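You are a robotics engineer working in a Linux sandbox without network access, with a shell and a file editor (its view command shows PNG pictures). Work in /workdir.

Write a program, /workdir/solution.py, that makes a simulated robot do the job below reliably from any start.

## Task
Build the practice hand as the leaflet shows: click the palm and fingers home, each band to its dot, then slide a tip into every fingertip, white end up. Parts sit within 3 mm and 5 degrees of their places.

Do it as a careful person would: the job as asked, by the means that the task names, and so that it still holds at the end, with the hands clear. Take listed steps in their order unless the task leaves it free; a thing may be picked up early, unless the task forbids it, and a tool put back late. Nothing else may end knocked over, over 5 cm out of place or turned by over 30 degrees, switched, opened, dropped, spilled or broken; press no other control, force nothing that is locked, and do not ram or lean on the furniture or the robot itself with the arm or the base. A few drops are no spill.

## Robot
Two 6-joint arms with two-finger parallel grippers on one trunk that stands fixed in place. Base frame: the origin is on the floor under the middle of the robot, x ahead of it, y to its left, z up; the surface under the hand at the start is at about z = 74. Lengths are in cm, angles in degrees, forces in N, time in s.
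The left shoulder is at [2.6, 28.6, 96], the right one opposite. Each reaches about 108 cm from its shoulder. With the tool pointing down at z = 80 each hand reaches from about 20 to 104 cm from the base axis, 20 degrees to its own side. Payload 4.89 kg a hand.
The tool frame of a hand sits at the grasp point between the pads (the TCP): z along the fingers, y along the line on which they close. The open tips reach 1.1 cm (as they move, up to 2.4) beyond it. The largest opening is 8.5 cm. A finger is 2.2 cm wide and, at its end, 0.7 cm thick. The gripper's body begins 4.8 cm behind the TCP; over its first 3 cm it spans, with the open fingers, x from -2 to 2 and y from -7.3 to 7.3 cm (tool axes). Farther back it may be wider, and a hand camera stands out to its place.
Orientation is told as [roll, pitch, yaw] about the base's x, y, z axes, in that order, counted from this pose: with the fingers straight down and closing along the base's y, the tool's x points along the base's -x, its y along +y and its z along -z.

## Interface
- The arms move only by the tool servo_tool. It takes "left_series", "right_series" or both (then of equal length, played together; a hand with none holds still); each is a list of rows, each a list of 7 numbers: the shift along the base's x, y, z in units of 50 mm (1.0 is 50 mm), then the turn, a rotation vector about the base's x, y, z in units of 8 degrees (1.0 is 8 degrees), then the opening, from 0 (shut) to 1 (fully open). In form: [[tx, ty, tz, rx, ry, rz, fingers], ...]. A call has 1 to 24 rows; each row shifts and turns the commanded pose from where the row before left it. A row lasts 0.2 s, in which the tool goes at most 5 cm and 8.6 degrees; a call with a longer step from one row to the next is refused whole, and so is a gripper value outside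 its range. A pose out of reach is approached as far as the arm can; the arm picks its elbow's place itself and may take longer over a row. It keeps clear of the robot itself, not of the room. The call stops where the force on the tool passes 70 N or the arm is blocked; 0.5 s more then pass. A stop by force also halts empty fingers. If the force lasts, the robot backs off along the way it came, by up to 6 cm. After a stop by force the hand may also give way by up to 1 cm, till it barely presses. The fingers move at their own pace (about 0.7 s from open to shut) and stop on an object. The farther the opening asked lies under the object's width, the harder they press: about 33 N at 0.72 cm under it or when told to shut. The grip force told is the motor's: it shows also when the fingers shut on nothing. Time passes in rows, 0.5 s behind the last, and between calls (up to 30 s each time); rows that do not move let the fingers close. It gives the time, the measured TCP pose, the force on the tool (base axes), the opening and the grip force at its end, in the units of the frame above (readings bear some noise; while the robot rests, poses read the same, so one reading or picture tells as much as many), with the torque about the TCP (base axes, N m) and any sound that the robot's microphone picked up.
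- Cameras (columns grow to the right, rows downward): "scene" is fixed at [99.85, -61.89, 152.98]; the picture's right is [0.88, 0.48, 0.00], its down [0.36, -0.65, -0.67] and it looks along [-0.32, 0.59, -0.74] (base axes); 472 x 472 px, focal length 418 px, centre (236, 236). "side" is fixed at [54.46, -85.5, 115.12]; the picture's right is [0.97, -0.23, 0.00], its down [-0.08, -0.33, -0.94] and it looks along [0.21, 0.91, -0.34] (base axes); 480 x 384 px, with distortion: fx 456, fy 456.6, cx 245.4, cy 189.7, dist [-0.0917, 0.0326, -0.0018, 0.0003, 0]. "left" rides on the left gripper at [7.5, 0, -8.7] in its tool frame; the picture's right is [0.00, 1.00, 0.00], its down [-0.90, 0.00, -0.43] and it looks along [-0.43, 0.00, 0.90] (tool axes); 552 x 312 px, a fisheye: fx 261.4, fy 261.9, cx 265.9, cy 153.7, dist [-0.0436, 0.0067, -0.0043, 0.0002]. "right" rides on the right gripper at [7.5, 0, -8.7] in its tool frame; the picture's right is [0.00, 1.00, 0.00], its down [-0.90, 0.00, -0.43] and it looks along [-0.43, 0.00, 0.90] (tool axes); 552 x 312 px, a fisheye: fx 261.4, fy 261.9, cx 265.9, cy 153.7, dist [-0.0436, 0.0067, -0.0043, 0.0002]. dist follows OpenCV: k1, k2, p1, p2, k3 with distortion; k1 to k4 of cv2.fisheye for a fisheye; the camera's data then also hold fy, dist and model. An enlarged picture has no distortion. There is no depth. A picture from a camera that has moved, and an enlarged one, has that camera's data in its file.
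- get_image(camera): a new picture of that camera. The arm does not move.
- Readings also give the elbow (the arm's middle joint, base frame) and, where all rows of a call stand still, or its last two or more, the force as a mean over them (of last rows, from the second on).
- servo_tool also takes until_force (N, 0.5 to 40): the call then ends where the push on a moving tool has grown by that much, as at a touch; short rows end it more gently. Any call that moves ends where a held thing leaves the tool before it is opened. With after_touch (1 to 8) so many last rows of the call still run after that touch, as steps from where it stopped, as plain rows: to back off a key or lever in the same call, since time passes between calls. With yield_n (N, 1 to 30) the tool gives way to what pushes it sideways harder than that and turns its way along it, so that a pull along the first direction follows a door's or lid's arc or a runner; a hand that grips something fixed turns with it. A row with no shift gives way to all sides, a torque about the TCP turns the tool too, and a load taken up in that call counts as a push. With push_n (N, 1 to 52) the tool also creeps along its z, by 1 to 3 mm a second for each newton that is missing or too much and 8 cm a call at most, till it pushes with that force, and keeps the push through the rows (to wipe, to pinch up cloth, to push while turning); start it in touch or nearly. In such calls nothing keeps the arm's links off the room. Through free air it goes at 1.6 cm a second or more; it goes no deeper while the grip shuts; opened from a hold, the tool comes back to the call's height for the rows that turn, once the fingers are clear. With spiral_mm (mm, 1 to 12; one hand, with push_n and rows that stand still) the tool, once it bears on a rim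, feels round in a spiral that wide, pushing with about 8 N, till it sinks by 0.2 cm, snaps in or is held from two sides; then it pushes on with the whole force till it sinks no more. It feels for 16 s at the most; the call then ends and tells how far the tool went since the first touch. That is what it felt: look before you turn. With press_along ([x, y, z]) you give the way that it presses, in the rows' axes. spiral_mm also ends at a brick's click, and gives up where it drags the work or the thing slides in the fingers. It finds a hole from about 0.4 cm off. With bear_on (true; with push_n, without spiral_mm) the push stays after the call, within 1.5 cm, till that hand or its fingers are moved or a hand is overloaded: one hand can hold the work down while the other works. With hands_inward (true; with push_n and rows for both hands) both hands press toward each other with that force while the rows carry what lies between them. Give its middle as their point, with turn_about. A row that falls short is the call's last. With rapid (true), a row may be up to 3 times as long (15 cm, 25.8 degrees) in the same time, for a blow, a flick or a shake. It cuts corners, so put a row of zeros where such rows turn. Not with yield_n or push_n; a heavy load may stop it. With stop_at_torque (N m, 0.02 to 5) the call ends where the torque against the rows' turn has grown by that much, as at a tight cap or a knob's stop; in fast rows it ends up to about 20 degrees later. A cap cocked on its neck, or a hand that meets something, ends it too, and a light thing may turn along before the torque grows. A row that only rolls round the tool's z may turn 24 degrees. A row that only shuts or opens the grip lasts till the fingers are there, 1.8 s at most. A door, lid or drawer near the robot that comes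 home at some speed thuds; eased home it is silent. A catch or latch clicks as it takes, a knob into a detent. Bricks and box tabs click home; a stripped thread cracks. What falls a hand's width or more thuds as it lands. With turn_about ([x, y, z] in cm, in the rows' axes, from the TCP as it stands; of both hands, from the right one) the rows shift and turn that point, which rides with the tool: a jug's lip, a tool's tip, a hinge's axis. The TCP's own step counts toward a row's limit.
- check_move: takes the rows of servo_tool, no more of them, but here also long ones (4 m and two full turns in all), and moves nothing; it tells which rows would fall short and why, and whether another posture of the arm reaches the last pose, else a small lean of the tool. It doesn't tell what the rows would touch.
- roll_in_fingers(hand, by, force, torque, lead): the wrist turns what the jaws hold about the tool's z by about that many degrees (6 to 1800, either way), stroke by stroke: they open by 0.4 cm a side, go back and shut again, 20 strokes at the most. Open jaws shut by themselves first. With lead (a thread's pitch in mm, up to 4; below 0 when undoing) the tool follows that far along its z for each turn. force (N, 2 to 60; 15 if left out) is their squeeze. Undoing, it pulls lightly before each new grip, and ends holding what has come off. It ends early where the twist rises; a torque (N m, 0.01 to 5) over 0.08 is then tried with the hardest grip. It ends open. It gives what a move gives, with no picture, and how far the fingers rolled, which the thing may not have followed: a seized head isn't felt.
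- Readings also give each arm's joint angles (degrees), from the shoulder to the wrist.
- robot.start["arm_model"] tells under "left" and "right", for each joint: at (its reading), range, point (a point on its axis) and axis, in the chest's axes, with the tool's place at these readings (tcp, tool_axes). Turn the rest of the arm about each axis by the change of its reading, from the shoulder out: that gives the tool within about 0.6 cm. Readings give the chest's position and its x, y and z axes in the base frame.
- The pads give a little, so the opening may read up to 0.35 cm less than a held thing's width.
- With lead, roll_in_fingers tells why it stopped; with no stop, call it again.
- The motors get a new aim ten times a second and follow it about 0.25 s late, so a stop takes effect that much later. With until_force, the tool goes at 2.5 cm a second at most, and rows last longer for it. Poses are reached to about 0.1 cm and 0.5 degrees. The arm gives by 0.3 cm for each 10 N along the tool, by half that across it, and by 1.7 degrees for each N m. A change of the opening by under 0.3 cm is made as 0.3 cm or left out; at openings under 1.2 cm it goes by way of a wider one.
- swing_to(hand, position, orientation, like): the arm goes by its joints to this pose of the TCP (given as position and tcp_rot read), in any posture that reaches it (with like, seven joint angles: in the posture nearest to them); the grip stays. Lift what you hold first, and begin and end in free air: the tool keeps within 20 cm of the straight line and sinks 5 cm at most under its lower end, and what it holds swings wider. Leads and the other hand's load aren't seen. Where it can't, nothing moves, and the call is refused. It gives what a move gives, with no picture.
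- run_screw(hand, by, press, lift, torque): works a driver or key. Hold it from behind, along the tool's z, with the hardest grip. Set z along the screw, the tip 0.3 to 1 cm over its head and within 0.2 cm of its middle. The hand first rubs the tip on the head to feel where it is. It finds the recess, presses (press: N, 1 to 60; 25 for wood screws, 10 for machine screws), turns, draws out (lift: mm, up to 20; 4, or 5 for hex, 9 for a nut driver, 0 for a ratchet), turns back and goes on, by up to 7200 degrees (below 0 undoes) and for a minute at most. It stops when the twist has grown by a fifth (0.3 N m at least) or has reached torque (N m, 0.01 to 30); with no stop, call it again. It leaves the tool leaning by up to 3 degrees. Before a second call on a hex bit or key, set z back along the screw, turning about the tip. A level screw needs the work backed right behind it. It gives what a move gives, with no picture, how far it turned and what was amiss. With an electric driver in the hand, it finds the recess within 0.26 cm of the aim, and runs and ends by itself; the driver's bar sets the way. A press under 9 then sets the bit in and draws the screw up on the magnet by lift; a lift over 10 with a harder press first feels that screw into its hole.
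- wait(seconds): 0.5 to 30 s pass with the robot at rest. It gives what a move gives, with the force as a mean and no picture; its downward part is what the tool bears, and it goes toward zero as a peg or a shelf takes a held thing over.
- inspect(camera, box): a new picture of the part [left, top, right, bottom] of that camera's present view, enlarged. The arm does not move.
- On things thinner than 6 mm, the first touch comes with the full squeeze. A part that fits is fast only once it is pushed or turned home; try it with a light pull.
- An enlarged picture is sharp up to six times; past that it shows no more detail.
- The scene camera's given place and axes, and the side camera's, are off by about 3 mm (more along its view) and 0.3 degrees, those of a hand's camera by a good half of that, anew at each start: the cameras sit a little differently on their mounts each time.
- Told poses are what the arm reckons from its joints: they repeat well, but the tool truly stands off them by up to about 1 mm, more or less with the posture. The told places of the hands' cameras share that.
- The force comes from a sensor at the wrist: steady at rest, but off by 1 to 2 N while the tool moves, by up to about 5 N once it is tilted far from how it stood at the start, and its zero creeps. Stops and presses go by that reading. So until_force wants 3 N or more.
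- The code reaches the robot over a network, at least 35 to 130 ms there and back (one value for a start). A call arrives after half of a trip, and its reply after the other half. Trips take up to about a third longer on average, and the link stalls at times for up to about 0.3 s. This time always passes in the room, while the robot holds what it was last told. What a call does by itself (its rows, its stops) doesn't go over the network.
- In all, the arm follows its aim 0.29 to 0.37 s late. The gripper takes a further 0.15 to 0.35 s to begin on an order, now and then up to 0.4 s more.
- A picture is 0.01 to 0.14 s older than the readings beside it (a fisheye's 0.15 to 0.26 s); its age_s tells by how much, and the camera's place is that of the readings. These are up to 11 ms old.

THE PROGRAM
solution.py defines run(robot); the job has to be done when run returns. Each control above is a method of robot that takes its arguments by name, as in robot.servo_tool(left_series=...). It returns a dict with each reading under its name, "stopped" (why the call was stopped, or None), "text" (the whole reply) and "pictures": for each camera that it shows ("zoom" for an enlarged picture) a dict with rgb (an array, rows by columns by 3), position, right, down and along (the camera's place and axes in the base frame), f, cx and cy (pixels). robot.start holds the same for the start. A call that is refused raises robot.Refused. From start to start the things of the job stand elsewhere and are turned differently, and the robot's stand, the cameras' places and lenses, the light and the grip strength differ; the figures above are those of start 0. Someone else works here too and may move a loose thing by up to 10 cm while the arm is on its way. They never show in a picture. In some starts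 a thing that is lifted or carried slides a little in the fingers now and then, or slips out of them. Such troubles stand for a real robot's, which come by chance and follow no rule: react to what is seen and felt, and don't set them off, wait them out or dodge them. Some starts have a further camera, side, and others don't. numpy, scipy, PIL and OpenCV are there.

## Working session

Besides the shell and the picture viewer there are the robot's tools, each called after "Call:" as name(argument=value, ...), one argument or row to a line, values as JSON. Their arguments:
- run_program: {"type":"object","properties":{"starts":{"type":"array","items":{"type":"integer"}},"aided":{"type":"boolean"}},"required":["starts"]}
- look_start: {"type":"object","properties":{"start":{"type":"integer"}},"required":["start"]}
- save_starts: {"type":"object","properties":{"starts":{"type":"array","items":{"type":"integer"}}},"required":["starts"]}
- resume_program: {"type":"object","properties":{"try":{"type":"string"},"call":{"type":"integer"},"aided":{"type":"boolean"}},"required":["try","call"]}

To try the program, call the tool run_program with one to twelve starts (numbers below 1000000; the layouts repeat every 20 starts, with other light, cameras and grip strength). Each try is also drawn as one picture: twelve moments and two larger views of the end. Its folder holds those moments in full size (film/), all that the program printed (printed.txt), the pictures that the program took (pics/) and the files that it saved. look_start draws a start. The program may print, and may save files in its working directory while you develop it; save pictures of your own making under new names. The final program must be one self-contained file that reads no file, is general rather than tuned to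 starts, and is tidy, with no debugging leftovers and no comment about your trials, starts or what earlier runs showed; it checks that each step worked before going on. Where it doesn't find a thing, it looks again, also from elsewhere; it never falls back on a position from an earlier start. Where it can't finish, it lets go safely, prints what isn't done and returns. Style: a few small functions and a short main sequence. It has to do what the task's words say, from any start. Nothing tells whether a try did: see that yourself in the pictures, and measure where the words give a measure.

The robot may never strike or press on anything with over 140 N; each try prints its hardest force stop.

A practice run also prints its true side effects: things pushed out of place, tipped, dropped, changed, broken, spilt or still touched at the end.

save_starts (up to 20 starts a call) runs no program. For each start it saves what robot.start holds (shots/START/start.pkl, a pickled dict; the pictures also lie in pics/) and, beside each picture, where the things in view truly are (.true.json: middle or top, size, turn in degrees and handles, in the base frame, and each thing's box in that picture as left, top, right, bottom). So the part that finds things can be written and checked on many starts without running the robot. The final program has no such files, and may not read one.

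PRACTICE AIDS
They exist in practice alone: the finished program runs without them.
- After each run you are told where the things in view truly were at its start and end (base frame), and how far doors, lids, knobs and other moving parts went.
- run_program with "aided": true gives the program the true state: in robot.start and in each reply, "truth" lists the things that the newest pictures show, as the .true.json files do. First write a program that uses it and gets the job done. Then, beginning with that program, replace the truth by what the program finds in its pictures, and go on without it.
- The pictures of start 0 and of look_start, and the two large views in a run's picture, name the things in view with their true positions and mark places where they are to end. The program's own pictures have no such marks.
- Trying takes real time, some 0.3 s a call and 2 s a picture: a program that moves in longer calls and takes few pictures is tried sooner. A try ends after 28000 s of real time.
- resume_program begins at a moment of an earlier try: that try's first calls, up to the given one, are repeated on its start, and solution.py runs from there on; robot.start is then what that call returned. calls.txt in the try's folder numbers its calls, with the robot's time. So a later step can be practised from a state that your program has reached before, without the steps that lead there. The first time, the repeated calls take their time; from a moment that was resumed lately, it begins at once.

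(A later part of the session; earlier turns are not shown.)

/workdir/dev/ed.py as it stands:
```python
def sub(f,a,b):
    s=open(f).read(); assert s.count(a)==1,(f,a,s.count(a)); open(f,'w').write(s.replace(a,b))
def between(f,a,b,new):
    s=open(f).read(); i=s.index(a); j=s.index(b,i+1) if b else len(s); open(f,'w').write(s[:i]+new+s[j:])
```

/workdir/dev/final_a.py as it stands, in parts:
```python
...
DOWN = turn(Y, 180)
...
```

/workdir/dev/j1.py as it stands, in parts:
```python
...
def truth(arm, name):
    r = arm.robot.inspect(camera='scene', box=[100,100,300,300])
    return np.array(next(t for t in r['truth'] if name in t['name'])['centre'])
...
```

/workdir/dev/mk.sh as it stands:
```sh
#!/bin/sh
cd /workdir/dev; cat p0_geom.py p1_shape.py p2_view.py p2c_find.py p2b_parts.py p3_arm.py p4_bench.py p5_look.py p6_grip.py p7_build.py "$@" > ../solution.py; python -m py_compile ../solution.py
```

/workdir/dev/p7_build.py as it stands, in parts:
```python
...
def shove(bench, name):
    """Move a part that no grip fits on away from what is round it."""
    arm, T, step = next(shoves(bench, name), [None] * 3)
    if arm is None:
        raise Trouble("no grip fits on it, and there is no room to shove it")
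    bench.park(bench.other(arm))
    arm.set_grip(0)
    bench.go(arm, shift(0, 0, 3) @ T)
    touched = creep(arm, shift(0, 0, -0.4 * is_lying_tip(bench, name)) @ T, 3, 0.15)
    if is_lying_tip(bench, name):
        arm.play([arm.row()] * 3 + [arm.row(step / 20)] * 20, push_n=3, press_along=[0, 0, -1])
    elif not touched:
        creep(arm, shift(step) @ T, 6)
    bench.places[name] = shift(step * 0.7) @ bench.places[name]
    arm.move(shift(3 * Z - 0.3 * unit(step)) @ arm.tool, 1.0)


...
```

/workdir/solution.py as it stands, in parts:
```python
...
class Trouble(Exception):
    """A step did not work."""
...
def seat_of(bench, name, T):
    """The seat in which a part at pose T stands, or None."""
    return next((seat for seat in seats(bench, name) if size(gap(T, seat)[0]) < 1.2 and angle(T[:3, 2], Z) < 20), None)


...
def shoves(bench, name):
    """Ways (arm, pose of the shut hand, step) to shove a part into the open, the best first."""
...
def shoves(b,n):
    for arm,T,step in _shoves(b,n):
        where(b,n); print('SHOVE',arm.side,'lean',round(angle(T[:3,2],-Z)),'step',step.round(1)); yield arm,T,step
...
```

View /workdir/runs/059_start261/film.png

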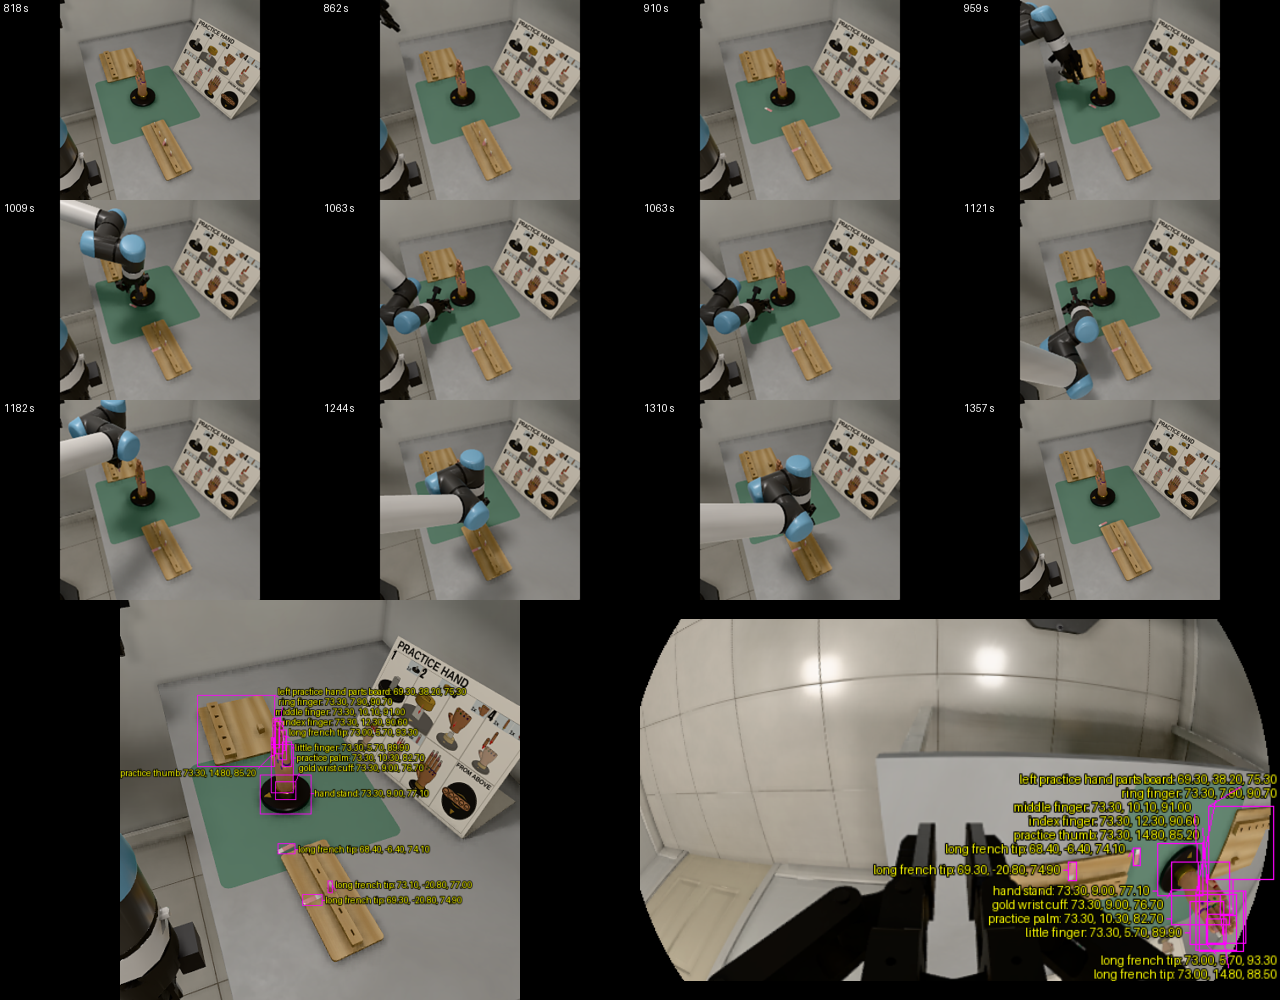

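```bash
cd /workdir/dev; python - <<'E'
from ed import *
sub('p7_build.py','''    """Move a part that no grip fits on away from what is round it."""
    arm, T, step = next(shoves(bench, name), [None] * 3)
''','''    """Move a part that no grip fits on away from what is round it."""
    if seat_of(bench, name, bench.places[name]) is not None:
        raise Trouble("no grip fits on it in its rack")
    arm, T, step = next(shoves(bench, name), [None] * 3)
''')
E
awk 'length>120' p[0-7]*.py; ./mk.sh; python -m pyflakes ../solution.py 2>&1 | head; cp ../solution.py clean_v4.py; mkdir -p bak4; cp p[0-7]*.py bak4/; wc ../solution.py; grep -n "print(\|open(\|pickle" ../solution.py
```

```text
python3.13: No module named pyflakes
 1728 11646 86715 ../solution.py
1701:            print(f"{name}: {trouble}")
1713:            print(trouble)
1727:        print(f"{trouble}; not done:", ", ".join(name for name in PARTS if name not in bench.built))
```

Call:
run_program(
  starts=[280,281,282,283,284,285,286,287,288,289],
)

```text
start 280: the program ran to its end; ended at 1649 s after 833 calls; force stops 0; side effects: none; picture: runs/060_start280/film.png
truly, at the start (base frame, cm): hand stand middle [78.3, -1.0, 77.1], turned -90.0 degrees; gold wrist cuff middle [80.9, 37.3, 75.9], turned -129.0 degrees; long french tip middle [79.6, -19.1, 77.0], turned -90.0 degrees; long french tip middle [79.6, -24.1, 77.0], turned -90.0 degrees; long french tip middle [79.7, -29.1, 77.0], turned -90.0 degrees; long french tip middle [79.7, -34.1, 77.0], turned -90.0 degrees; long french tip middle [79.5, -39.1, 77.0], turned -90.0 degrees; practice palm middle [83.4, 23.3, 76.5], turned -31.0 degrees; practice thumb middle [57.2, 30.7, 75.0], turned 13.0 degrees; index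 finger middle [67.8, 17.7, 79.4], turned -89.0 degrees; middle finger middle [67.7, 22.7, 79.8], turned -89.0 degrees; ring finger middle [67.4, 37.6, 79.5], turned -89.0 degrees; little finger middle [67.6, 27.7, 78.7], turned -89.0 degrees; left practice hand parts board middle [73.1, 27.8, 75.3], turned -89.0 degrees; right practice hand parts board middle [79.6, -29.1, 75.1], turned -90.0 degrees
truly, at the end (base frame, cm): hand stand middle [78.3, -1.0, 77.1], turned -90.0 degrees; gold wrist cuff middle [78.3, -1.0, 76.7], turned -90.0 degrees; long french tip middle [78.0, 4.8, 88.5], turned -90.0 degrees; long french tip middle [78.0, -2.1, 94.9], turned -90.0 degrees; long french tip middle [78.0, 2.3, 94.7], turned -90.0 degrees; long french tip middle [78.0, -4.3, 93.3], turned -90.0 degrees; long french tip middle [78.0, 0.1, 95.5], turned -90.0 degrees; practice palm middle [78.3, 0.3, 82.7], turned -90.0 degrees; practice thumb middle [78.3, 4.8, 85.2], turned -90.0 degrees; index finger middle [78.3, 2.3, 90.6], turned -90.0 degrees; middle finger middle [78.3, 0.1, 91.0], turned -91.0 degrees; ring finger middle [78.3, -2.1, 90.7], turned -90.0 degrees; little finger middle [78.3, -4.3, 89.9], turned -90.0 degrees; left practice hand parts board middle [73.1, 27.8, 75.3], turned -89.0 degrees
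tip 2: the right hand did not get to its place (stopped in row 5 (right hand): the held thing left the tool; the commanded pose is now the measured one)
tip 5: something is in the way of the jaws
tip 5: something is in the way of the jaws
tip 5: something is in the way of the jaws
tip 5: something is in the way of the jaws
tip 5: something is in the way of the jaws
tip 5: something is in the way of the jaws
tip 5: something is in the way of the jaws
tip 5: something is in the way of the jaws

start 281: the program ran to its end; ended at 1316 s after 687 calls; force stops 0; side effects: none; picture: runs/060_start281/film.png
truly, at the start (base frame, cm): hand stand middle [73.3, 9.0, 77.1], turned -90.0 degrees; gold wrist cuff middle [81.3, 33.6, 75.5], turned -116.0 degrees; long french tip middle [72.4, -10.8, 77.0], turned -86.0 degrees; long french tip middle [72.7, -15.8, 77.0], turned -86.0 degrees; long french tip middle [73.2, -20.8, 77.0], turned -86.0 degrees; long french tip middle [73.5, -25.8, 77.0], turned -86.0 degrees; long french tip middle [73.7, -30.8, 77.0], turned -86.0 degrees; practice palm middle [79.9, 48.1, 76.3], turned 44.0 degrees; practice thumb middle [61.3, 54.3, 75.0], turned 157.0 degrees; index finger middle [63.8, 28.2, 79.4], turned -90.0 degrees; middle finger middle [63.8, 33.2, 79.8], turned -90.0 degrees; ring finger middle [63.8, 48.2, 79.5], turned -90.0 degrees; little finger middle [63.8, 38.2, 78.7], turned -90.0 degrees; left practice hand parts board middle [69.3, 38.2, 75.3], turned -90.0 degrees; right practice hand parts board middle [73.1, -20.8, 75.1], turned -86.0 degrees
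truly, at the end (base frame, cm): hand stand middle [73.3, 9.0, 77.1], turned -90.0 degrees; gold wrist cuff middle [73.3, 9.0, 76.7], turned -90.0 degrees; long french tip middle [73.0, 10.1, 95.5], turned -89.0 degrees; long french tip middle [73.0, 7.9, 94.9], turned -89.0 degrees; long french tip middle [73.0, 12.3, 94.7], turned -90.0 degrees; long french tip middle [73.0, 5.7, 93.3], turned -90.0 degrees; long french tip middle [73.0, 14.8, 88.5], turned -90.0 degrees; practice palm middle [73.3, 10.3, 82.7], turned -90.0 degrees; practice thumb middle [73.3, 14.8, 85.2], turned -90.0 degrees; index finger middle [73.3, 12.3, 90.6], turned -90.0 degrees; middle finger middle [73.3, 10.1, 91.0], turned -89.0 degrees; ring finger middle [73.3, 7.9, 90.7], turned -90.0 degrees; little finger middle [73.3, 5.7, 89.9], turned -89.0 degrees; left practice hand parts board middle [69.3, 38.2, 75.3], turned -90.0 degrees; right practice hand parts board middle [72.7, -20.8, 75.1], turned -87.0 degrees
thumb: it is no longer where it was
thumb: the left hand did not get to its place (stopped in row 7 (left hand): the held thing left the tool; the commanded pose is now the measured one)

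start 282: the program ran to its end; ended at 1185 s after 609 calls; force stops 0; side effects: none; picture: runs/060_start282/film.png
truly, at the start (base frame, cm): hand stand middle [58.3, 9.0, 77.1], turned -90.0 degrees; gold wrist cuff middle [56.6, 46.7, 75.9], turned -61.0 degrees; long french tip middle [53.1, -9.5, 77.0], turned -111.0 degrees; long french tip middle [51.3, -14.2, 77.0], turned -111.0 degrees; long french tip middle [49.7, -18.9, 77.0], turned -111.0 degrees; long french tip middle [47.9, -23.6, 77.0], turned -111.0 degrees; long french tip middle [46.0, -28.2, 77.0], turned -111.0 degrees; practice palm middle [64.5, 31.8, 76.5], turned 7.0 degrees; practice thumb middle [47.0, 39.2, 75.8], turned 92.0 degrees; index finger middle [50.7, 28.9, 79.4], turned -88.0 degrees; middle finger middle [50.5, 33.8, 79.8], turned -88.0 degrees; ring finger middle [49.9, 48.8, 79.5], turned -88.0 degrees; little finger middle [50.3, 38.8, 78.7], turned -88.0 degrees; left practice hand parts board middle [55.8, 39.0, 75.3], turned -88.0 degrees; right practice hand parts board middle [49.6, -18.9, 75.1], turned -111.0 degrees; practice hand leaflet middle [93.6, 19.7, 87.3], turned -101.0 degrees
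truly, at the end (base frame, cm): hand stand middle [58.3, 9.0, 77.1], turned -90.0 degrees; gold wrist cuff middle [58.3, 9.0, 76.7], turned -90.0 degrees; long french tip middle [58.0, 10.1, 95.5], turned -89.0 degrees; long french tip middle [58.0, 8.0, 94.9], turned -90.0 degrees; long french tip middle [58.0, 12.3, 94.7], turned -89.0 degrees; long french tip middle [58.0, 5.7, 93.3], turned -90.0 degrees; long french tip middle [58.0, 14.8, 88.5], turned -90.0 degrees; practice palm middle [58.3, 10.3, 82.7], turned -90.0 degrees; practice thumb middle [58.3, 14.8, 85.2], turned -90.0 degrees; index finger middle [58.3, 12.3, 90.6], turned -90.0 degrees; middle finger middle [58.3, 10.1, 91.0], turned -90.0 degrees; ring finger middle [58.3, 7.9, 90.7], turned -91.0 degrees; little finger middle [58.3, 5.7, 89.9], turned -90.0 degrees; left practice hand parts board middle [55.9, 39.2, 75.3], turned -88.0 degrees; right practice hand parts board middle [49.2, -18.7, 75.1], turned -111.0 degrees

start 283: the program ran to its end; ended at 1161 s after 616 calls; force stops 0; side effects: none; picture: runs/060_start283/film.png
truly, at the start (base frame, cm): hand stand middle [73.3, 14.0, 77.1], turned -90.0 degrees; gold wrist cuff middle [89.8, 59.6, 75.1], turned -89.0 degrees; long french tip middle [66.3, -4.4, 77.0], turned -111.0 degrees; long french tip middle [64.6, -9.1, 77.0], turned -111.0 degrees; long french tip middle [62.9, -13.8, 77.0], turned -111.0 degrees; long french tip middle [61.1, -18.5, 77.0], turned -111.0 degrees; long french tip middle [59.2, -23.1, 77.0], turned -111.0 degrees; practice palm middle [72.2, 36.2, 79.7], turned -40.0 degrees; practice thumb middle [59.5, 55.7, 75.8], turned 66.0 degrees; index finger middle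 [63.8, 33.2, 79.4], turned -90.0 degrees; middle finger middle [63.8, 38.2, 79.8], turned -90.0 degrees; ring finger middle [63.8, 53.2, 79.5], turned -90.0 degrees; little finger middle [63.8, 43.2, 78.7], turned -90.0 degrees; right practice hand parts board middle [62.8, -13.8, 75.1], turned -111.0 degrees; left practice hand parts board middle [69.3, 43.2, 75.3], turned -90.0 degrees
truly, at the end (base frame, cm): hand stand middle [73.3, 14.0, 77.1], turned -90.0 degrees; gold wrist cuff middle [73.3, 14.0, 76.7], turned -90.0 degrees; long french tip middle [73.0, 12.9, 94.9], turned -90.0 degrees; long french tip middle [73.0, 15.1, 95.5], turned -90.0 degrees; long french tip middle [73.0, 17.3, 94.7], turned -90.0 degrees; long french tip middle [73.0, 10.7, 93.3], turned -90.0 degrees; long french tip middle [73.0, 19.8, 88.5], turned -90.0 degrees; practice palm middle [73.3, 15.3, 82.7], turned -90.0 degrees; practice thumb middle [73.3, 19.8, 85.2], turned -90.0 degrees; index finger middle [73.3, 17.3, 90.6], turned -90.0 degrees; middle finger middle [73.3, 15.1, 91.0], turned -90.0 degrees; ring finger middle [73.3, 12.9, 90.7], turned -91.0 degrees; little finger middle [73.3, 10.7, 89.9], turned -90.0 degrees; left practice hand parts board middle [69.3, 43.1, 75.3], turned -90.0 degrees; right practice hand parts board middle [62.8, -13.7, 75.1], turned -111.0 degrees
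tip 5: it has slipped out

start 284: the program ran to its end; ended at 1105 s after 591 calls; force stops 0; side effects: none; picture: runs/060_start284/film.png
truly, at the start (base frame, cm): hand stand middle [68.3, 4.0, 77.1], turned -90.0 degrees; gold wrist cuff middle [75.7, 47.0, 75.1], turned 161.0 degrees; long french tip middle [63.8, -14.7, 77.0], turned -72.0 degrees; long french tip middle [65.4, -19.5, 77.0], turned -72.0 degrees; long french tip middle [67.1, -24.2, 77.0], turned -72.0 degrees; long french tip middle [68.6, -29.0, 77.0], turned -72.0 degrees; long french tip middle [70.0, -33.8, 77.0], turned -72.0 degrees; practice palm middle [69.1, 30.7, 79.7], turned -14.0 degrees; practice thumb middle [50.7, 29.4, 75.3], turned -134.0 degrees; index finger middle [56.9, 22.6, 79.4], turned -95.0 degrees; middle finger middle [57.3, 27.6, 79.8], turned -95.0 degrees; ring finger middle [58.6, 42.5, 79.5], turned -95.0 degrees; little finger middle [57.7, 32.6, 78.7], turned -95.0 degrees; right practice hand parts board middle [67.0, -24.2, 75.1], turned -72.0 degrees; left practice hand parts board middle [63.2, 32.1, 75.3], turned -95.0 degrees
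truly, at the end (base frame, cm): hand stand middle [68.3, 4.0, 77.1], turned -90.0 degrees; gold wrist cuff middle [68.3, 4.0, 76.7], turned -90.0 degrees; long french tip middle [68.0, 5.1, 95.5], turned -90.0 degrees; long french tip middle [68.0, 2.9, 94.9], turned -90.0 degrees; long french tip middle [68.0, 7.3, 94.7], turned -90.0 degrees; long french tip middle [68.0, 0.7, 93.3], turned -90.0 degrees; long french tip middle [68.1, 9.8, 88.5], turned -90.0 degrees; practice palm middle [68.3, 5.3, 82.7], turned -90.0 degrees; practice thumb middle [68.3, 9.8, 85.2], turned -90.0 degrees; index finger middle [68.3, 7.3, 90.6], turned -91.0 degrees; middle finger middle [68.3, 5.1, 91.0], turned -90.0 degrees; ring finger middle [68.3, 2.9, 90.7], turned -91.0 degrees; little finger middle [68.3, 0.7, 89.9], turned -90.0 degrees; left practice hand parts board middle [63.3, 32.1, 75.3], turned -95.0 degrees; right practice hand parts board middle [67.0, -24.2, 75.1], turned -72.0 degrees
cuff: something is in the way of the jaws

start 285: the program ran to its end; ended at 1075 s after 566 calls; force stops 0; side effects: none; picture: runs/060_start285/film.png
truly, at the start (base frame, cm): hand stand middle [78.3, 9.0, 77.1], turned -90.0 degrees; gold wrist cuff middle [81.9, 50.9, 75.9], turned -26.0 degrees; long french tip middle [72.0, -9.8, 77.0], turned -70.0 degrees; long french tip middle [73.7, -14.5, 77.0], turned -70.0 degrees; long french tip middle [75.6, -19.2, 77.0], turned -70.0 degrees; long french tip middle [77.3, -23.8, 77.0], turned -70.0 degrees; long french tip middle [78.9, -28.6, 77.0], turned -70.0 degrees; practice palm middle [75.8, 28.9, 76.5], turned -91.0 degrees; practice thumb middle [58.2, 32.8, 75.0], turned 28.0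 degrees; index finger middle [68.8, 28.2, 79.4], turned -90.0 degrees; middle finger middle [68.8, 33.2, 79.8], turned -90.0 degrees; ring finger middle [68.8, 48.2, 79.5], turned -90.0 degrees; little finger middle [68.8, 38.2, 78.7], turned -90.0 degrees; right practice hand parts board middle [75.5, -19.2, 75.1], turned -70.0 degrees; left practice hand parts board middle [74.3, 38.2, 75.3], turned -90.0 degrees
truly, at the end (base frame, cm): hand stand middle [78.3, 9.0, 77.1], turned -90.0 degrees; gold wrist cuff middle [78.3, 9.0, 76.7], turned -90.0 degrees; long french tip middle [78.0, 10.1, 95.5], turned -89.0 degrees; long french tip middle [78.0, 7.9, 94.9], turned -90.0 degrees; long french tip middle [77.9, 12.3, 94.7], turned -90.0 degrees; long french tip middle [78.0, 14.8, 88.5], turned -90.0 degrees; long french tip middle [78.0, 5.7, 93.3], turned -90.0 degrees; practice palm middle [78.3, 10.3, 82.7], turned -90.0 degrees; practice thumb middle [78.3, 14.8, 85.2], turned -90.0 degrees; index finger middle [78.3, 12.3, 90.6], turned -91.0 degrees; middle finger middle [78.3, 10.1, 91.0], turned -90.0 degrees; ring finger middle [78.3, 7.9, 90.7], turned -90.0 degrees; little finger middle [78.3, 5.7, 89.9], turned -90.0 degrees; left practice hand parts board middle [74.3, 38.2, 75.3], turned -90.0 degrees

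start 286: the program ran to its end; ended at 1489 s after 749 calls; force stops 0; side effects: none; picture: runs/060_start286/film.png
truly, at the start (base frame, cm): hand stand middle [68.3, -1.0, 77.1], turned -90.0 degrees; gold wrist cuff middle [69.6, 40.3, 75.9], turned 39.0 degrees; long french tip middle [56.5, -18.3, 77.0], turned -81.0 degrees; long french tip middle [57.3, -23.3, 77.0], turned -81.0 degrees; long french tip middle [58.2, -28.2, 77.0], turned -81.0 degrees; long french tip middle [58.9, -33.1, 77.0], turned -81.0 degrees; long french tip middle [59.6, -38.1, 77.0], turned -81.0 degrees; practice palm middle [74.1, 23.1, 76.5], turned 39.0 degrees; practice thumb middle [52.6, 36.2, 75.0], turned -122.0 degrees; index finger middle [58.7, 18.8, 79.4], turned -92.0 degrees; middle finger middle [58.9, 23.8, 79.8], turned -92.0 degrees; ring finger middle [59.4, 38.8, 79.5], turned -92.0 degrees; little finger middle [59.1, 28.8, 78.7], turned -92.0 degrees; left practice hand parts board middle [64.6, 28.6, 75.3], turned -92.0 degrees; right practice hand parts board middle [58.1, -28.2, 75.1], turned -81.0 degrees
truly, at the end (base frame, cm): hand stand middle [68.3, -1.0, 77.1], turned -90.0 degrees; gold wrist cuff middle [68.3, -1.0, 76.7], turned -90.0 degrees; long french tip middle [68.0, 0.1, 95.5], turned 90.0 degrees; long french tip middle [68.0, -2.1, 94.9], turned -90.0 degrees; long french tip middle [68.0, 2.3, 94.7], turned -90.0 degrees; long french tip middle [68.0, -4.3, 93.3], turned -90.0 degrees; long french tip middle [68.0, 4.8, 88.5], turned -90.0 degrees; practice palm middle [68.3, 0.3, 82.7], turned -90.0 degrees; practice thumb middle [68.3, 4.8, 85.2], turned -89.0 degrees; index finger middle [68.3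, 2.3, 90.6], turned -91.0 degrees; middle finger middle [68.3, 0.1, 91.0], turned -90.0 degrees; ring finger middle [68.3, -2.1, 90.7], turned -90.0 degrees; little finger middle [68.3, -4.3, 89.9], turned -90.0 degrees; right practice hand parts board middle [57.8, -28.2, 75.1], turned -82.0 degrees; left practice hand parts board middle [64.6, 28.6, 75.3], turned -92.0 degrees
tip 3: it has slipped out
tip 4: the right hand did not get to its place (stopped in row 13 (right hand): the held thing left the tool; the commanded pose is now the measured one)
tip 4: the right hand did not get to its place (stopped in row 7 (right hand): the held thing left the tool; the commanded pose is now the measured one)

start 287: the program ran to its end; ended at 1041 s after 562 calls; force stops 0; side effects: none; picture: runs/060_start287/film.png
truly, at the start (base frame, cm): hand stand middle [73.3, 9.0, 77.1], turned -90.0 degrees; gold wrist cuff middle [77.7, 43.9, 75.9], turned 99.0 degrees; long french tip middle [64.1, -8.8, 77.0], turned -91.0 degrees; long french tip middle [64.0, -13.8, 77.0], turned -91.0 degrees; long french tip middle [64.1, -18.8, 77.0], turned -91.0 degrees; long french tip middle [64.0, -23.8, 77.0], turned -91.0 degrees; long french tip middle [63.8, -28.8, 77.0], turned -91.0 degrees; practice palm middle [79.6, 28.9, 76.4], turned -20.0 degrees; practice thumb middle [65.2, 54.6, 75.0], turned -38.0 degrees; index finger middle [63.7, 28.8, 79.4], turned -91.0 degrees; middle finger middle [63.9, 33.8, 79.8], turned -91.0 degrees; ring finger middle [64.2, 48.8, 79.5], turned -91.0 degrees; little finger middle [64.0, 38.8, 78.7], turned -91.0 degrees; right practice hand parts board middle [64.0, -18.8, 75.1], turned -91.0 degrees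; left practice hand parts board middle [69.5, 38.7, 75.3], turned -91.0 degrees
truly, at the end (base frame, cm): hand stand middle [73.3, 9.0, 77.1], turned -90.0 degrees; gold wrist cuff middle [73.3, 9.0, 76.7], turned -90.0 degrees; long french tip middle [73.0, 10.1, 95.5], turned -89.0 degrees; long french tip middle [73.0, 7.9, 94.9], turned -89.0 degrees; long french tip middle [73.0, 12.3, 94.7], turned -89.0 degrees; long french tip middle [73.0, 5.7, 93.3], turned -89.0 degrees; long french tip middle [73.0, 14.8, 88.5], turned -90.0 degrees; practice palm middle [73.3, 10.3, 82.7], turned -90.0 degrees; practice thumb middle [73.3, 14.8, 85.2], turned -90.0 degrees; index finger middle [73.3, 12.3, 90.6], turned -90.0 degrees; middle finger middle [73.3, 10.1, 91.0], turned -91.0 degrees; ring finger middle [73.3, 7.9, 90.7], turned -91.0 degrees; little finger middle [73.3, 5.7, 89.9], turned -90.0 degrees; left practice hand parts board middle [69.5, 38.7, 75.3], turned -91.0 degrees; right practice hand parts board middle [64.0, -18.8, 75.1], turned -91.0 degrees

start 288: the program ran to its end; ended at 5921 s after 3202 calls; force stops 0; side effects: none; picture: runs/060_start288/film.png
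truly, at the start (base frame, cm): hand stand middle [73.3, -1.0, 77.1], turned -90.0 degrees; gold wrist cuff middle [80.0, 43.6, 75.1], turned 171.0 degrees; long french tip middle [73.8, -20.6, 77.0], turned -111.0 degrees; long french tip middle [72.0, -25.3, 77.0], turned -111.0 degrees; long french tip middle [70.4, -30.0, 77.0], turned -111.0 degrees; long french tip middle [68.6, -34.7, 77.0], turned -111.0 degrees; long french tip middle [66.7, -39.3, 77.0], turned -111.0 degrees; practice palm middle [80.0, 21.2, 76.4], turned 122.0 degrees; practice thumb middle [57.1, 14.7, 75.0], turned 58.0 degrees; index finger middle [63.8, 18.2, 79.4], turned -90.0 degrees; middle finger middle [63.8, 23.2, 79.8], turned -90.0 degrees; ring finger middle [63.8, 38.2, 79.5], turned -90.0 degrees; little finger middle [63.8, 28.2, 78.7], turned -90.0 degrees; right practice hand parts board middle [70.3, -30.0, 75.1], turned -111.0 degrees; left practice hand parts board middle [69.3, 28.2, 75.3], turned -90.0 degrees
truly, at the end (base frame, cm): hand stand middle [73.3, -1.0, 77.1], turned -90.0 degrees; gold wrist cuff middle [73.3, -1.0, 76.7], turned -90.0 degrees; long french tip middle [73.0, -2.1, 94.9], turned -90.0 degrees; long french tip middle [73.0, 2.3, 94.7], turned -90.0 degrees; long french tip middle [73.0, 4.8, 88.5], turned -91.0 degrees; long french tip middle [73.0, -4.3, 93.3], turned -91.0 degrees; long french tip middle [73.0, 0.1, 95.5], turned -91.0 degrees; practice palm middle [73.3, 0.3, 82.7], turned -90.0 degrees; practice thumb middle [73.3, 4.8, 85.2], turned -90.0 degrees; index finger middle [73.3, 2.3, 90.6], turned -90.0 degrees; middle finger middle [73.3, 0.1, 91.0], turned -90.0 degrees; ring finger middle [73.3, -2.1, 90.7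], turned -91.0 degrees; little finger middle [73.3, -4.3, 89.9], turned -91.0 degrees; left practice hand parts board middle [69.3, 28.2, 75.3], turned -90.0 degrees; right practice hand parts board middle [70.4, -30.1, 75.1], turned -111.0 degrees
tip 2: the right hand did not get to its place (stopped in row 20 (right hand): the held thing left the tool; the commanded pose is now the measured one)
tip 5: it has not stayed in its place
tip 5: it is not to be seen
tip 5: it is not to be seen
tip 5: it is not to be seen
tip 5: it is not to be seen
tip 5: it is not to be seen
tip 5: it is not to be seen
tip 5: it is not to be seen
tip 5: it is not to be seen
tip 5: it is not to be seen
tip 5: it is not to be seen
tip 5: it is not to be seen
tip 5: it is not to be seen
tip 5: it is not to be seen
tip 5: it is not to be seen
the tip 5 could not be put in; not done: tip 5

start 289: the program ran to its end; ended at 1249 s after 635 calls; force stops 0; side effects: none; picture: runs/060_start289/film.png
truly, at the start (base frame, cm): hand stand middle [73.3, 4.0, 77.1], turned -90.0 degrees; gold wrist cuff middle [77.9, 33.9, 75.9], turned 36.0 degrees; long french tip middle [68.5, -16.2, 77.0], turned -91.0 degrees; long french tip middle [68.4, -21.2, 77.0], turned -91.0 degrees; long french tip middle [68.5, -26.2, 77.0], turned -91.0 degrees; long french tip middle [68.4, -31.2, 77.0], turned -91.0 degrees; long french tip middle [68.2, -36.2, 77.0], turned -91.0 degrees; practice palm middle [75.4, 23.7, 76.5], turned 16.0 degrees; practice thumb middle [59.8, 37.4, 75.8], turned 97.0 degrees; index finger middle [63.5, 23.2, 79.4], turned -87.0 degrees; middle finger middle [63.3, 28.1, 79.8], turned -87.0 degrees; ring finger middle [62.7, 43.1, 79.5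], turned -87.0 degrees; little finger middle [63.1, 33.1, 78.7], turned -87.0 degrees; right practice hand parts board middle [68.4, -26.2, 75.1], turned -91.0 degrees; left practice hand parts board middle [68.6, 33.4, 75.3], turned -87.0 degrees
truly, at the end (base frame, cm): hand stand middle [73.3, 4.0, 77.1], turned -90.0 degrees; gold wrist cuff middle [73.3, 4.0, 76.7], turned -90.0 degrees; long french tip middle [73.0, 5.1, 95.5], turned -90.0 degrees; long french tip middle [73.0, 2.9, 94.9], turned -90.0 degrees; long french tip middle [73.0, 7.3, 94.7], turned -90.0 degrees; long french tip middle [73.0, 0.7, 93.3], turned -90.0 degrees; long french tip middle [73.0, 9.8, 88.5], turned -90.0 degrees; practice palm middle [73.3, 5.3, 82.7], turned -90.0 degrees; practice thumb middle [73.3, 9.8, 85.2], turned -90.0 degrees; index finger middle [73.3, 7.3, 90.6], turned -90.0 degrees; middle finger middle [73.3, 5.1, 91.0], turned -90.0 degrees; ring finger middle [73.3, 2.9, 90.7], turned -90.0 degrees; little finger middle [73.3, 0.7, 89.9], turned -90.0 degrees; left practice hand parts board middle [69.0, 33.5, 75.3], turned -87.0 degrees; right practice hand parts board middle [68.1, -26.2, 75.1], turned -91.0 degrees
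palm: it has shifted in the jaws
palm: the other hand cannot take it
```

```bash
cd /workdir/dev
cat ids.py mont.py; awk '$2>1050 && $2<1330' ../runs/060_start288/calls.txt | awk '{printf "%s:%s:%s ",$1,$2,substr($4,1,4)}'; echo; ls ../runs/060_start288/film
```

```text
import sys,glob,re
run,t0,t1=sys.argv[1],float(sys.argv[2]),float(sys.argv[3])
L=[l.split() for l in open(f'/workdir/runs/{run}/calls.txt') if 'inspect' in l]
fs=sorted(glob.glob(f'/workdir/runs/{run}/pics/*_zoom.png'),key=lambda f:int(f.split('/')[-1].split('_')[0]))
print(' '.join(f for f,l in zip(fs,L[len(L)-len(fs):]) if t0<=float(l[1])<=t1))
import sys, cv2, numpy as np
out, cols, size = sys.argv[1], int(sys.argv[2]), int(sys.argv[3])
ims=[]
for f in sys.argv[4:]:
    i=cv2.imread(f); s=size/max(i.shape[:2]); i=cv2.resize(i,None,fx=s,fy=s,interpolation=cv2.INTER_AREA if s<1 else cv2.INTER_CUBIC)
    c=np.zeros((size,size,3),np.uint8); c[:i.shape[0],:i.shape[1]]=i[:size,:size]
    cv2.putText(c,f.split('/')[-1][:-4],(3,14),0,0.5,(0,255,255),1); ims.append(c)
while len(ims)%cols: ims.append(ims[0]*0)
cv2.imwrite(out,np.vstack([np.hstack(ims[i:i+cols]) for i in range(0,len(ims),cols)]))
546:1051.5:serv 547:1052.6:wait 548:1053.7:wait 549:1054.1:insp 550:1054.2:insp 551:1055.8:serv 552:1060.5:serv 553:1061.6:wait 554:1061.7:insp 555:1061.9:insp 556:1065.8:serv 557:1068.1:serv 558:1069.4:serv 559:1071.3:serv 560:1072.4:wait 561:1072.5:insp 562:1072.7:insp 563:1078.4:serv 564:1081.8:serv 565:1082.9:wait 566:1083.1:insp 567:1088.8:serv 568:1091.1:serv 569:1092.2:wait 570:1092.4:insp 571:1097.5:serv 572:1098.7:wait 573:1098.8:insp 574:1101.7:serv 575:1105.7:serv 576:1106.8:wait 577:1106.9:insp 578:1108.3:serv 579:1111.4:serv 580:1112.9:serv 581:1115.0:serv 582:1116.2:wait 583:1117.3:wait 584:1122.4:serv 585:1123.5:wait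 586:1125.0:serv 587:1129.6:serv 588:1130.8:wait 589:1130.9:insp 590:1131.1:insp 591:1132.8:serv 592:1135.9:serv 593:1137.4:serv 594:1138.9:serv 595:1141.4:serv 596:1142.6:wait 597:1147.1:serv 598:1153.0:serv 599:1158.5:serv 600:1159.8:serv 601:1163.0:serv 602:1164.1:wait 603:1165.2:wait 604:1165.4:insp 605:1165.5:insp 606:1167.2:serv 607:1171.9:serv 608:1173.0:wait 609:1173.2:insp 610:1173.3:insp 611:1177.1:serv 612:1179.4:serv 613:1181.3:serv 614:1183.5:serv 615:1184.6:wait 616:1184.8:insp 617:1184.9:insp 618:1186.9:serv 619:1188.0:wait 620:1189.1:wait 621:1189.3:insp 622:1189.4:insp 623:1193.5:serv 624:1194.7:wait 625:1195.8:wait 626:1195.9:insp 627:1196.1:insp 628:1201.7:serv 629:1205.6:serv 630:1208.8:serv 631:1209.9:wait 632:1210.0:insp 633:1213.4:serv 634:1214.5:wait 635:1214.6:insp 636:1219.0:serv 637:1220.1:wait 638:1220.2:insp 639:1223.4:serv 640:1224.6:wait 641:1224.7:insp 642:1229.4:serv 643:1232.5:serv 644:1233.7:wait 645:1233.8:insp 646:1237.2:serv 647:1238.3:wait 648:1238.5:insp 649:1242.9:serv 650:1244.1:wait 651:1244.2:insp 652:1249.9:serv 653:1251.0:serv 654:1252.2:wait 655:1252.3:insp 656:1256.3:serv 657:1257.5:wait 658:1257.6:insp 659:1261.5:serv 660:1264.2:serv 661:1265.3:wait 662:1265.5:insp 663:1269.9:serv 664:1271.0:wait 665:1271.1:insp 666:1274.5:serv 667:1275.6:wait 668:1275.8:insp 669:1276.4:insp 670:1276.6:insp 671:1280.0:serv 672:1283.5:serv 673:1284.7:wait 674:1284.8:insp 675:1289.2:serv 676:1290.3:wait 677:1290.4:insp 678:1293.6:serv 679:1294.8:wait 680:1294.9:insp 681:1299.3:serv 682:1300.4:wait 683:1300.6:insp 684:1305.0:serv 685:1306.1:wait 686:1306.2:insp 687:1309.6:serv 688:1310.8:wait 689:1310.9:insp 690:1311.7:insp 691:1311.8:insp 692:1315.1:serv 693:1317.8:serv 694:1319.0:wait 695:1319.1:insp 696:1324.7:serv 697:1326.6:serv 698:1327.7:wait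 699:1327.8:insp 
00_0s.png
01_112s.png
02_254s.png
03_612s.png
04_1038s.png
05_1426s.png
06_2168s.png
07_2806s.png
08_3450s.png
09_4244s.png
10_4959s.png
11_5921s.png
```

View /workdir/runs/060_start288/film.png

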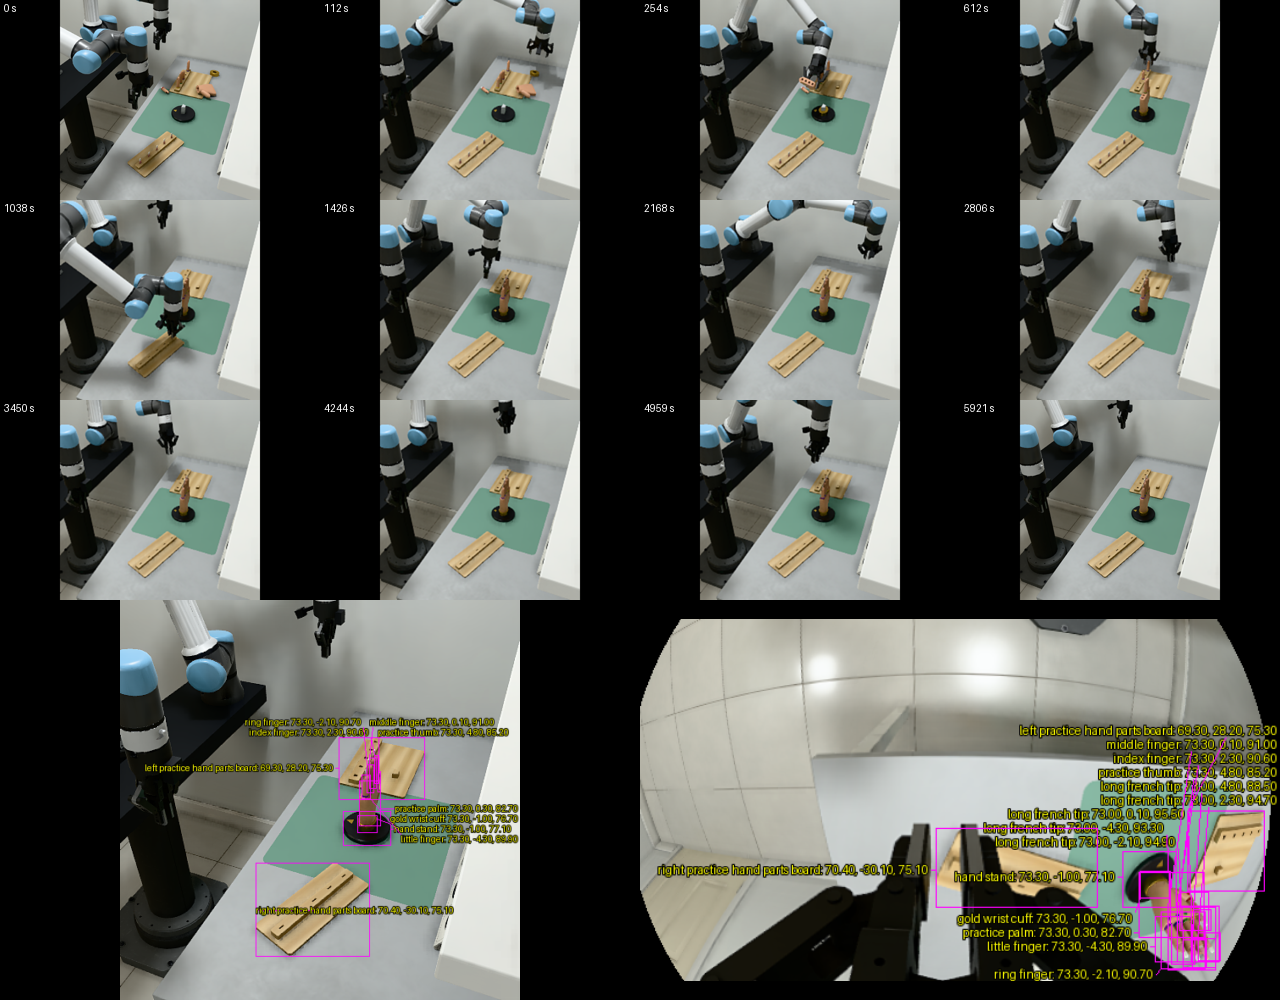

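```bash
cd /workdir/dev; python mont.py ../v/a.png 4 330 $(python ids.py 060_start288 1170 1225); python ids.py 060_start288 1170 1225
```

```text
/workdir/runs/060_start288/pics/665_zoom.png /workdir/runs/060_start288/pics/666_zoom.png /workdir/runs/060_start288/pics/672_zoom.png /workdir/runs/060_start288/pics/673_zoom.png /workdir/runs/060_start288/pics/677_zoom.png /workdir/runs/060_start288/pics/678_zoom.png /workdir/runs/060_start288/pics/682_zoom.png /workdir/runs/060_start288/pics/683_zoom.png /workdir/runs/060_start288/pics/688_zoom.png /workdir/runs/060_start288/pics/691_zoom.png /workdir/runs/060_start288/pics/695_zoom.png /workdir/runs/060_start288/pics/698_zoom.png
```

View /workdir/v/a.png

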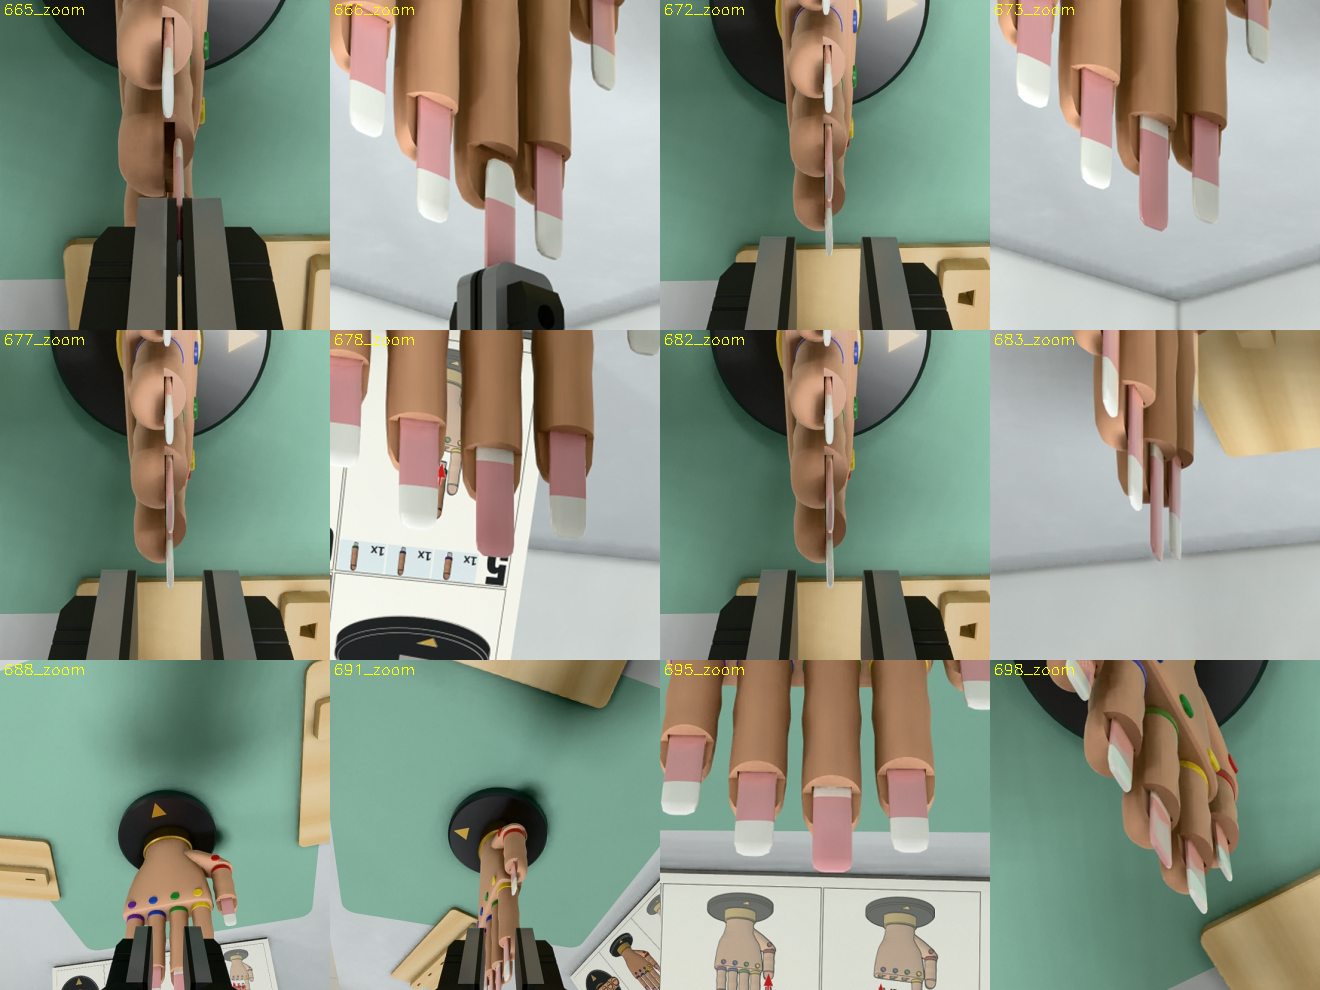

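```bash
cd /workdir/dev
python mont.py ../v/a.png 4 330 $(python ids.py 060_start288 1075 1168); awk '$2>780 && $2<1050' ../runs/060_start288/calls.txt | awk '{printf "%s:%s:%s ",$1,$2,substr($4,1,4)}'
```

```text
400:782.8:serv 401:783.9:wait 402:784.1:insp 403:788.1:serv 404:790.8:serv 405:791.9:wait 406:792.1:insp 407:796.5:serv 408:797.6:wait 409:797.8:insp 410:801.1:serv 411:802.2:wait 412:802.4:insp 413:803.0:insp 414:803.1:insp 415:807.5:serv 416:808.6:wait 417:808.7:insp 418:812.3:serv 419:813.4:wait 420:813.6:insp 421:817.5:serv 422:819.1:serv 423:820.2:wait 424:820.4:insp 425:821.7:serv 426:824.8:serv 427:826.8:serv 428:828.9:serv 429:830.0:wait 430:830.1:insp 431:831.3:wait 432:837.3:serv 433:838.6:serv 434:842.4:serv 435:843.5:wait 436:844.6:wait 437:844.7:insp 438:844.9:insp 439:846.3:serv 440:851.0:serv 441:852.1:wait 442:852.3:insp 443:852.4:insp 444:856.6:serv 445:858.9:serv 446:860.8:serv 447:863.0:serv 448:864.1:wait 449:864.2:insp 450:864.4:insp 451:870.4:serv 452:876.1:serv 453:877.2:serv 454:878.3:wait 455:878.5:insp 456:882.0:serv 457:883.2:wait 458:883.3:insp 459:886.7:serv 460:892.3:serv 461:893.8:serv 462:894.9:wait 463:895.0:insp 464:896.4:serv 465:899.5:serv 466:901.4:serv 467:903.5:serv 468:904.6:wait 469:904.7:insp 470:905.9:wait 471:909.7:serv 472:912.8:serv 473:914.0:wait 474:915.1:wait 475:915.2:insp 476:915.4:insp 477:916.7:serv 478:921.4:serv 479:922.5:wait 480:922.7:insp 481:922.9:insp 482:926.8:serv 483:929.1:serv 484:931.0:serv 485:933.1:serv 486:934.2:wait 487:934.4:insp 488:934.5:insp 489:940.6:serv 490:945.6:serv 491:946.8:wait 492:946.9:insp 493:950.5:serv 494:951.6:wait 495:951.7:insp 496:955.5:serv 497:961.1:serv 498:962.8:serv 499:963.9:wait 500:964.0:insp 501:965.4:serv 502:968.5:serv 503:970.0:serv 504:972.1:serv 505:973.3:wait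 506:973.4:insp 507:974.6:wait 508:979.5:serv 509:982.7:serv 510:983.8:wait 511:984.9:wait 512:985.1:insp 513:985.2:insp 514:986.6:serv 515:991.3:serv 516:992.5:wait 517:992.6:insp 518:992.7:insp 519:996.8:serv 520:999.1:serv 521:1000.9:serv 522:1002.8:serv 523:1003.9:wait 524:1004.1:insp 525:1004.2:insp 526:1010.2:serv 527:1015.5:serv 528:1016.7:wait 529:1016.8:insp 530:1020.4:serv 531:1021.5:wait 532:1021.7:insp 533:1025.5:serv 534:1031.1:serv 535:1032.7:serv 536:1033.8:wait 537:1033.9:insp 538:1035.3:serv 539:1038.4:serv 540:1040.1:serv 541:1042.2:serv 542:1043.3:wait 543:1043.5:insp 544:1044.7:wait 545:1048.3:serv 
```

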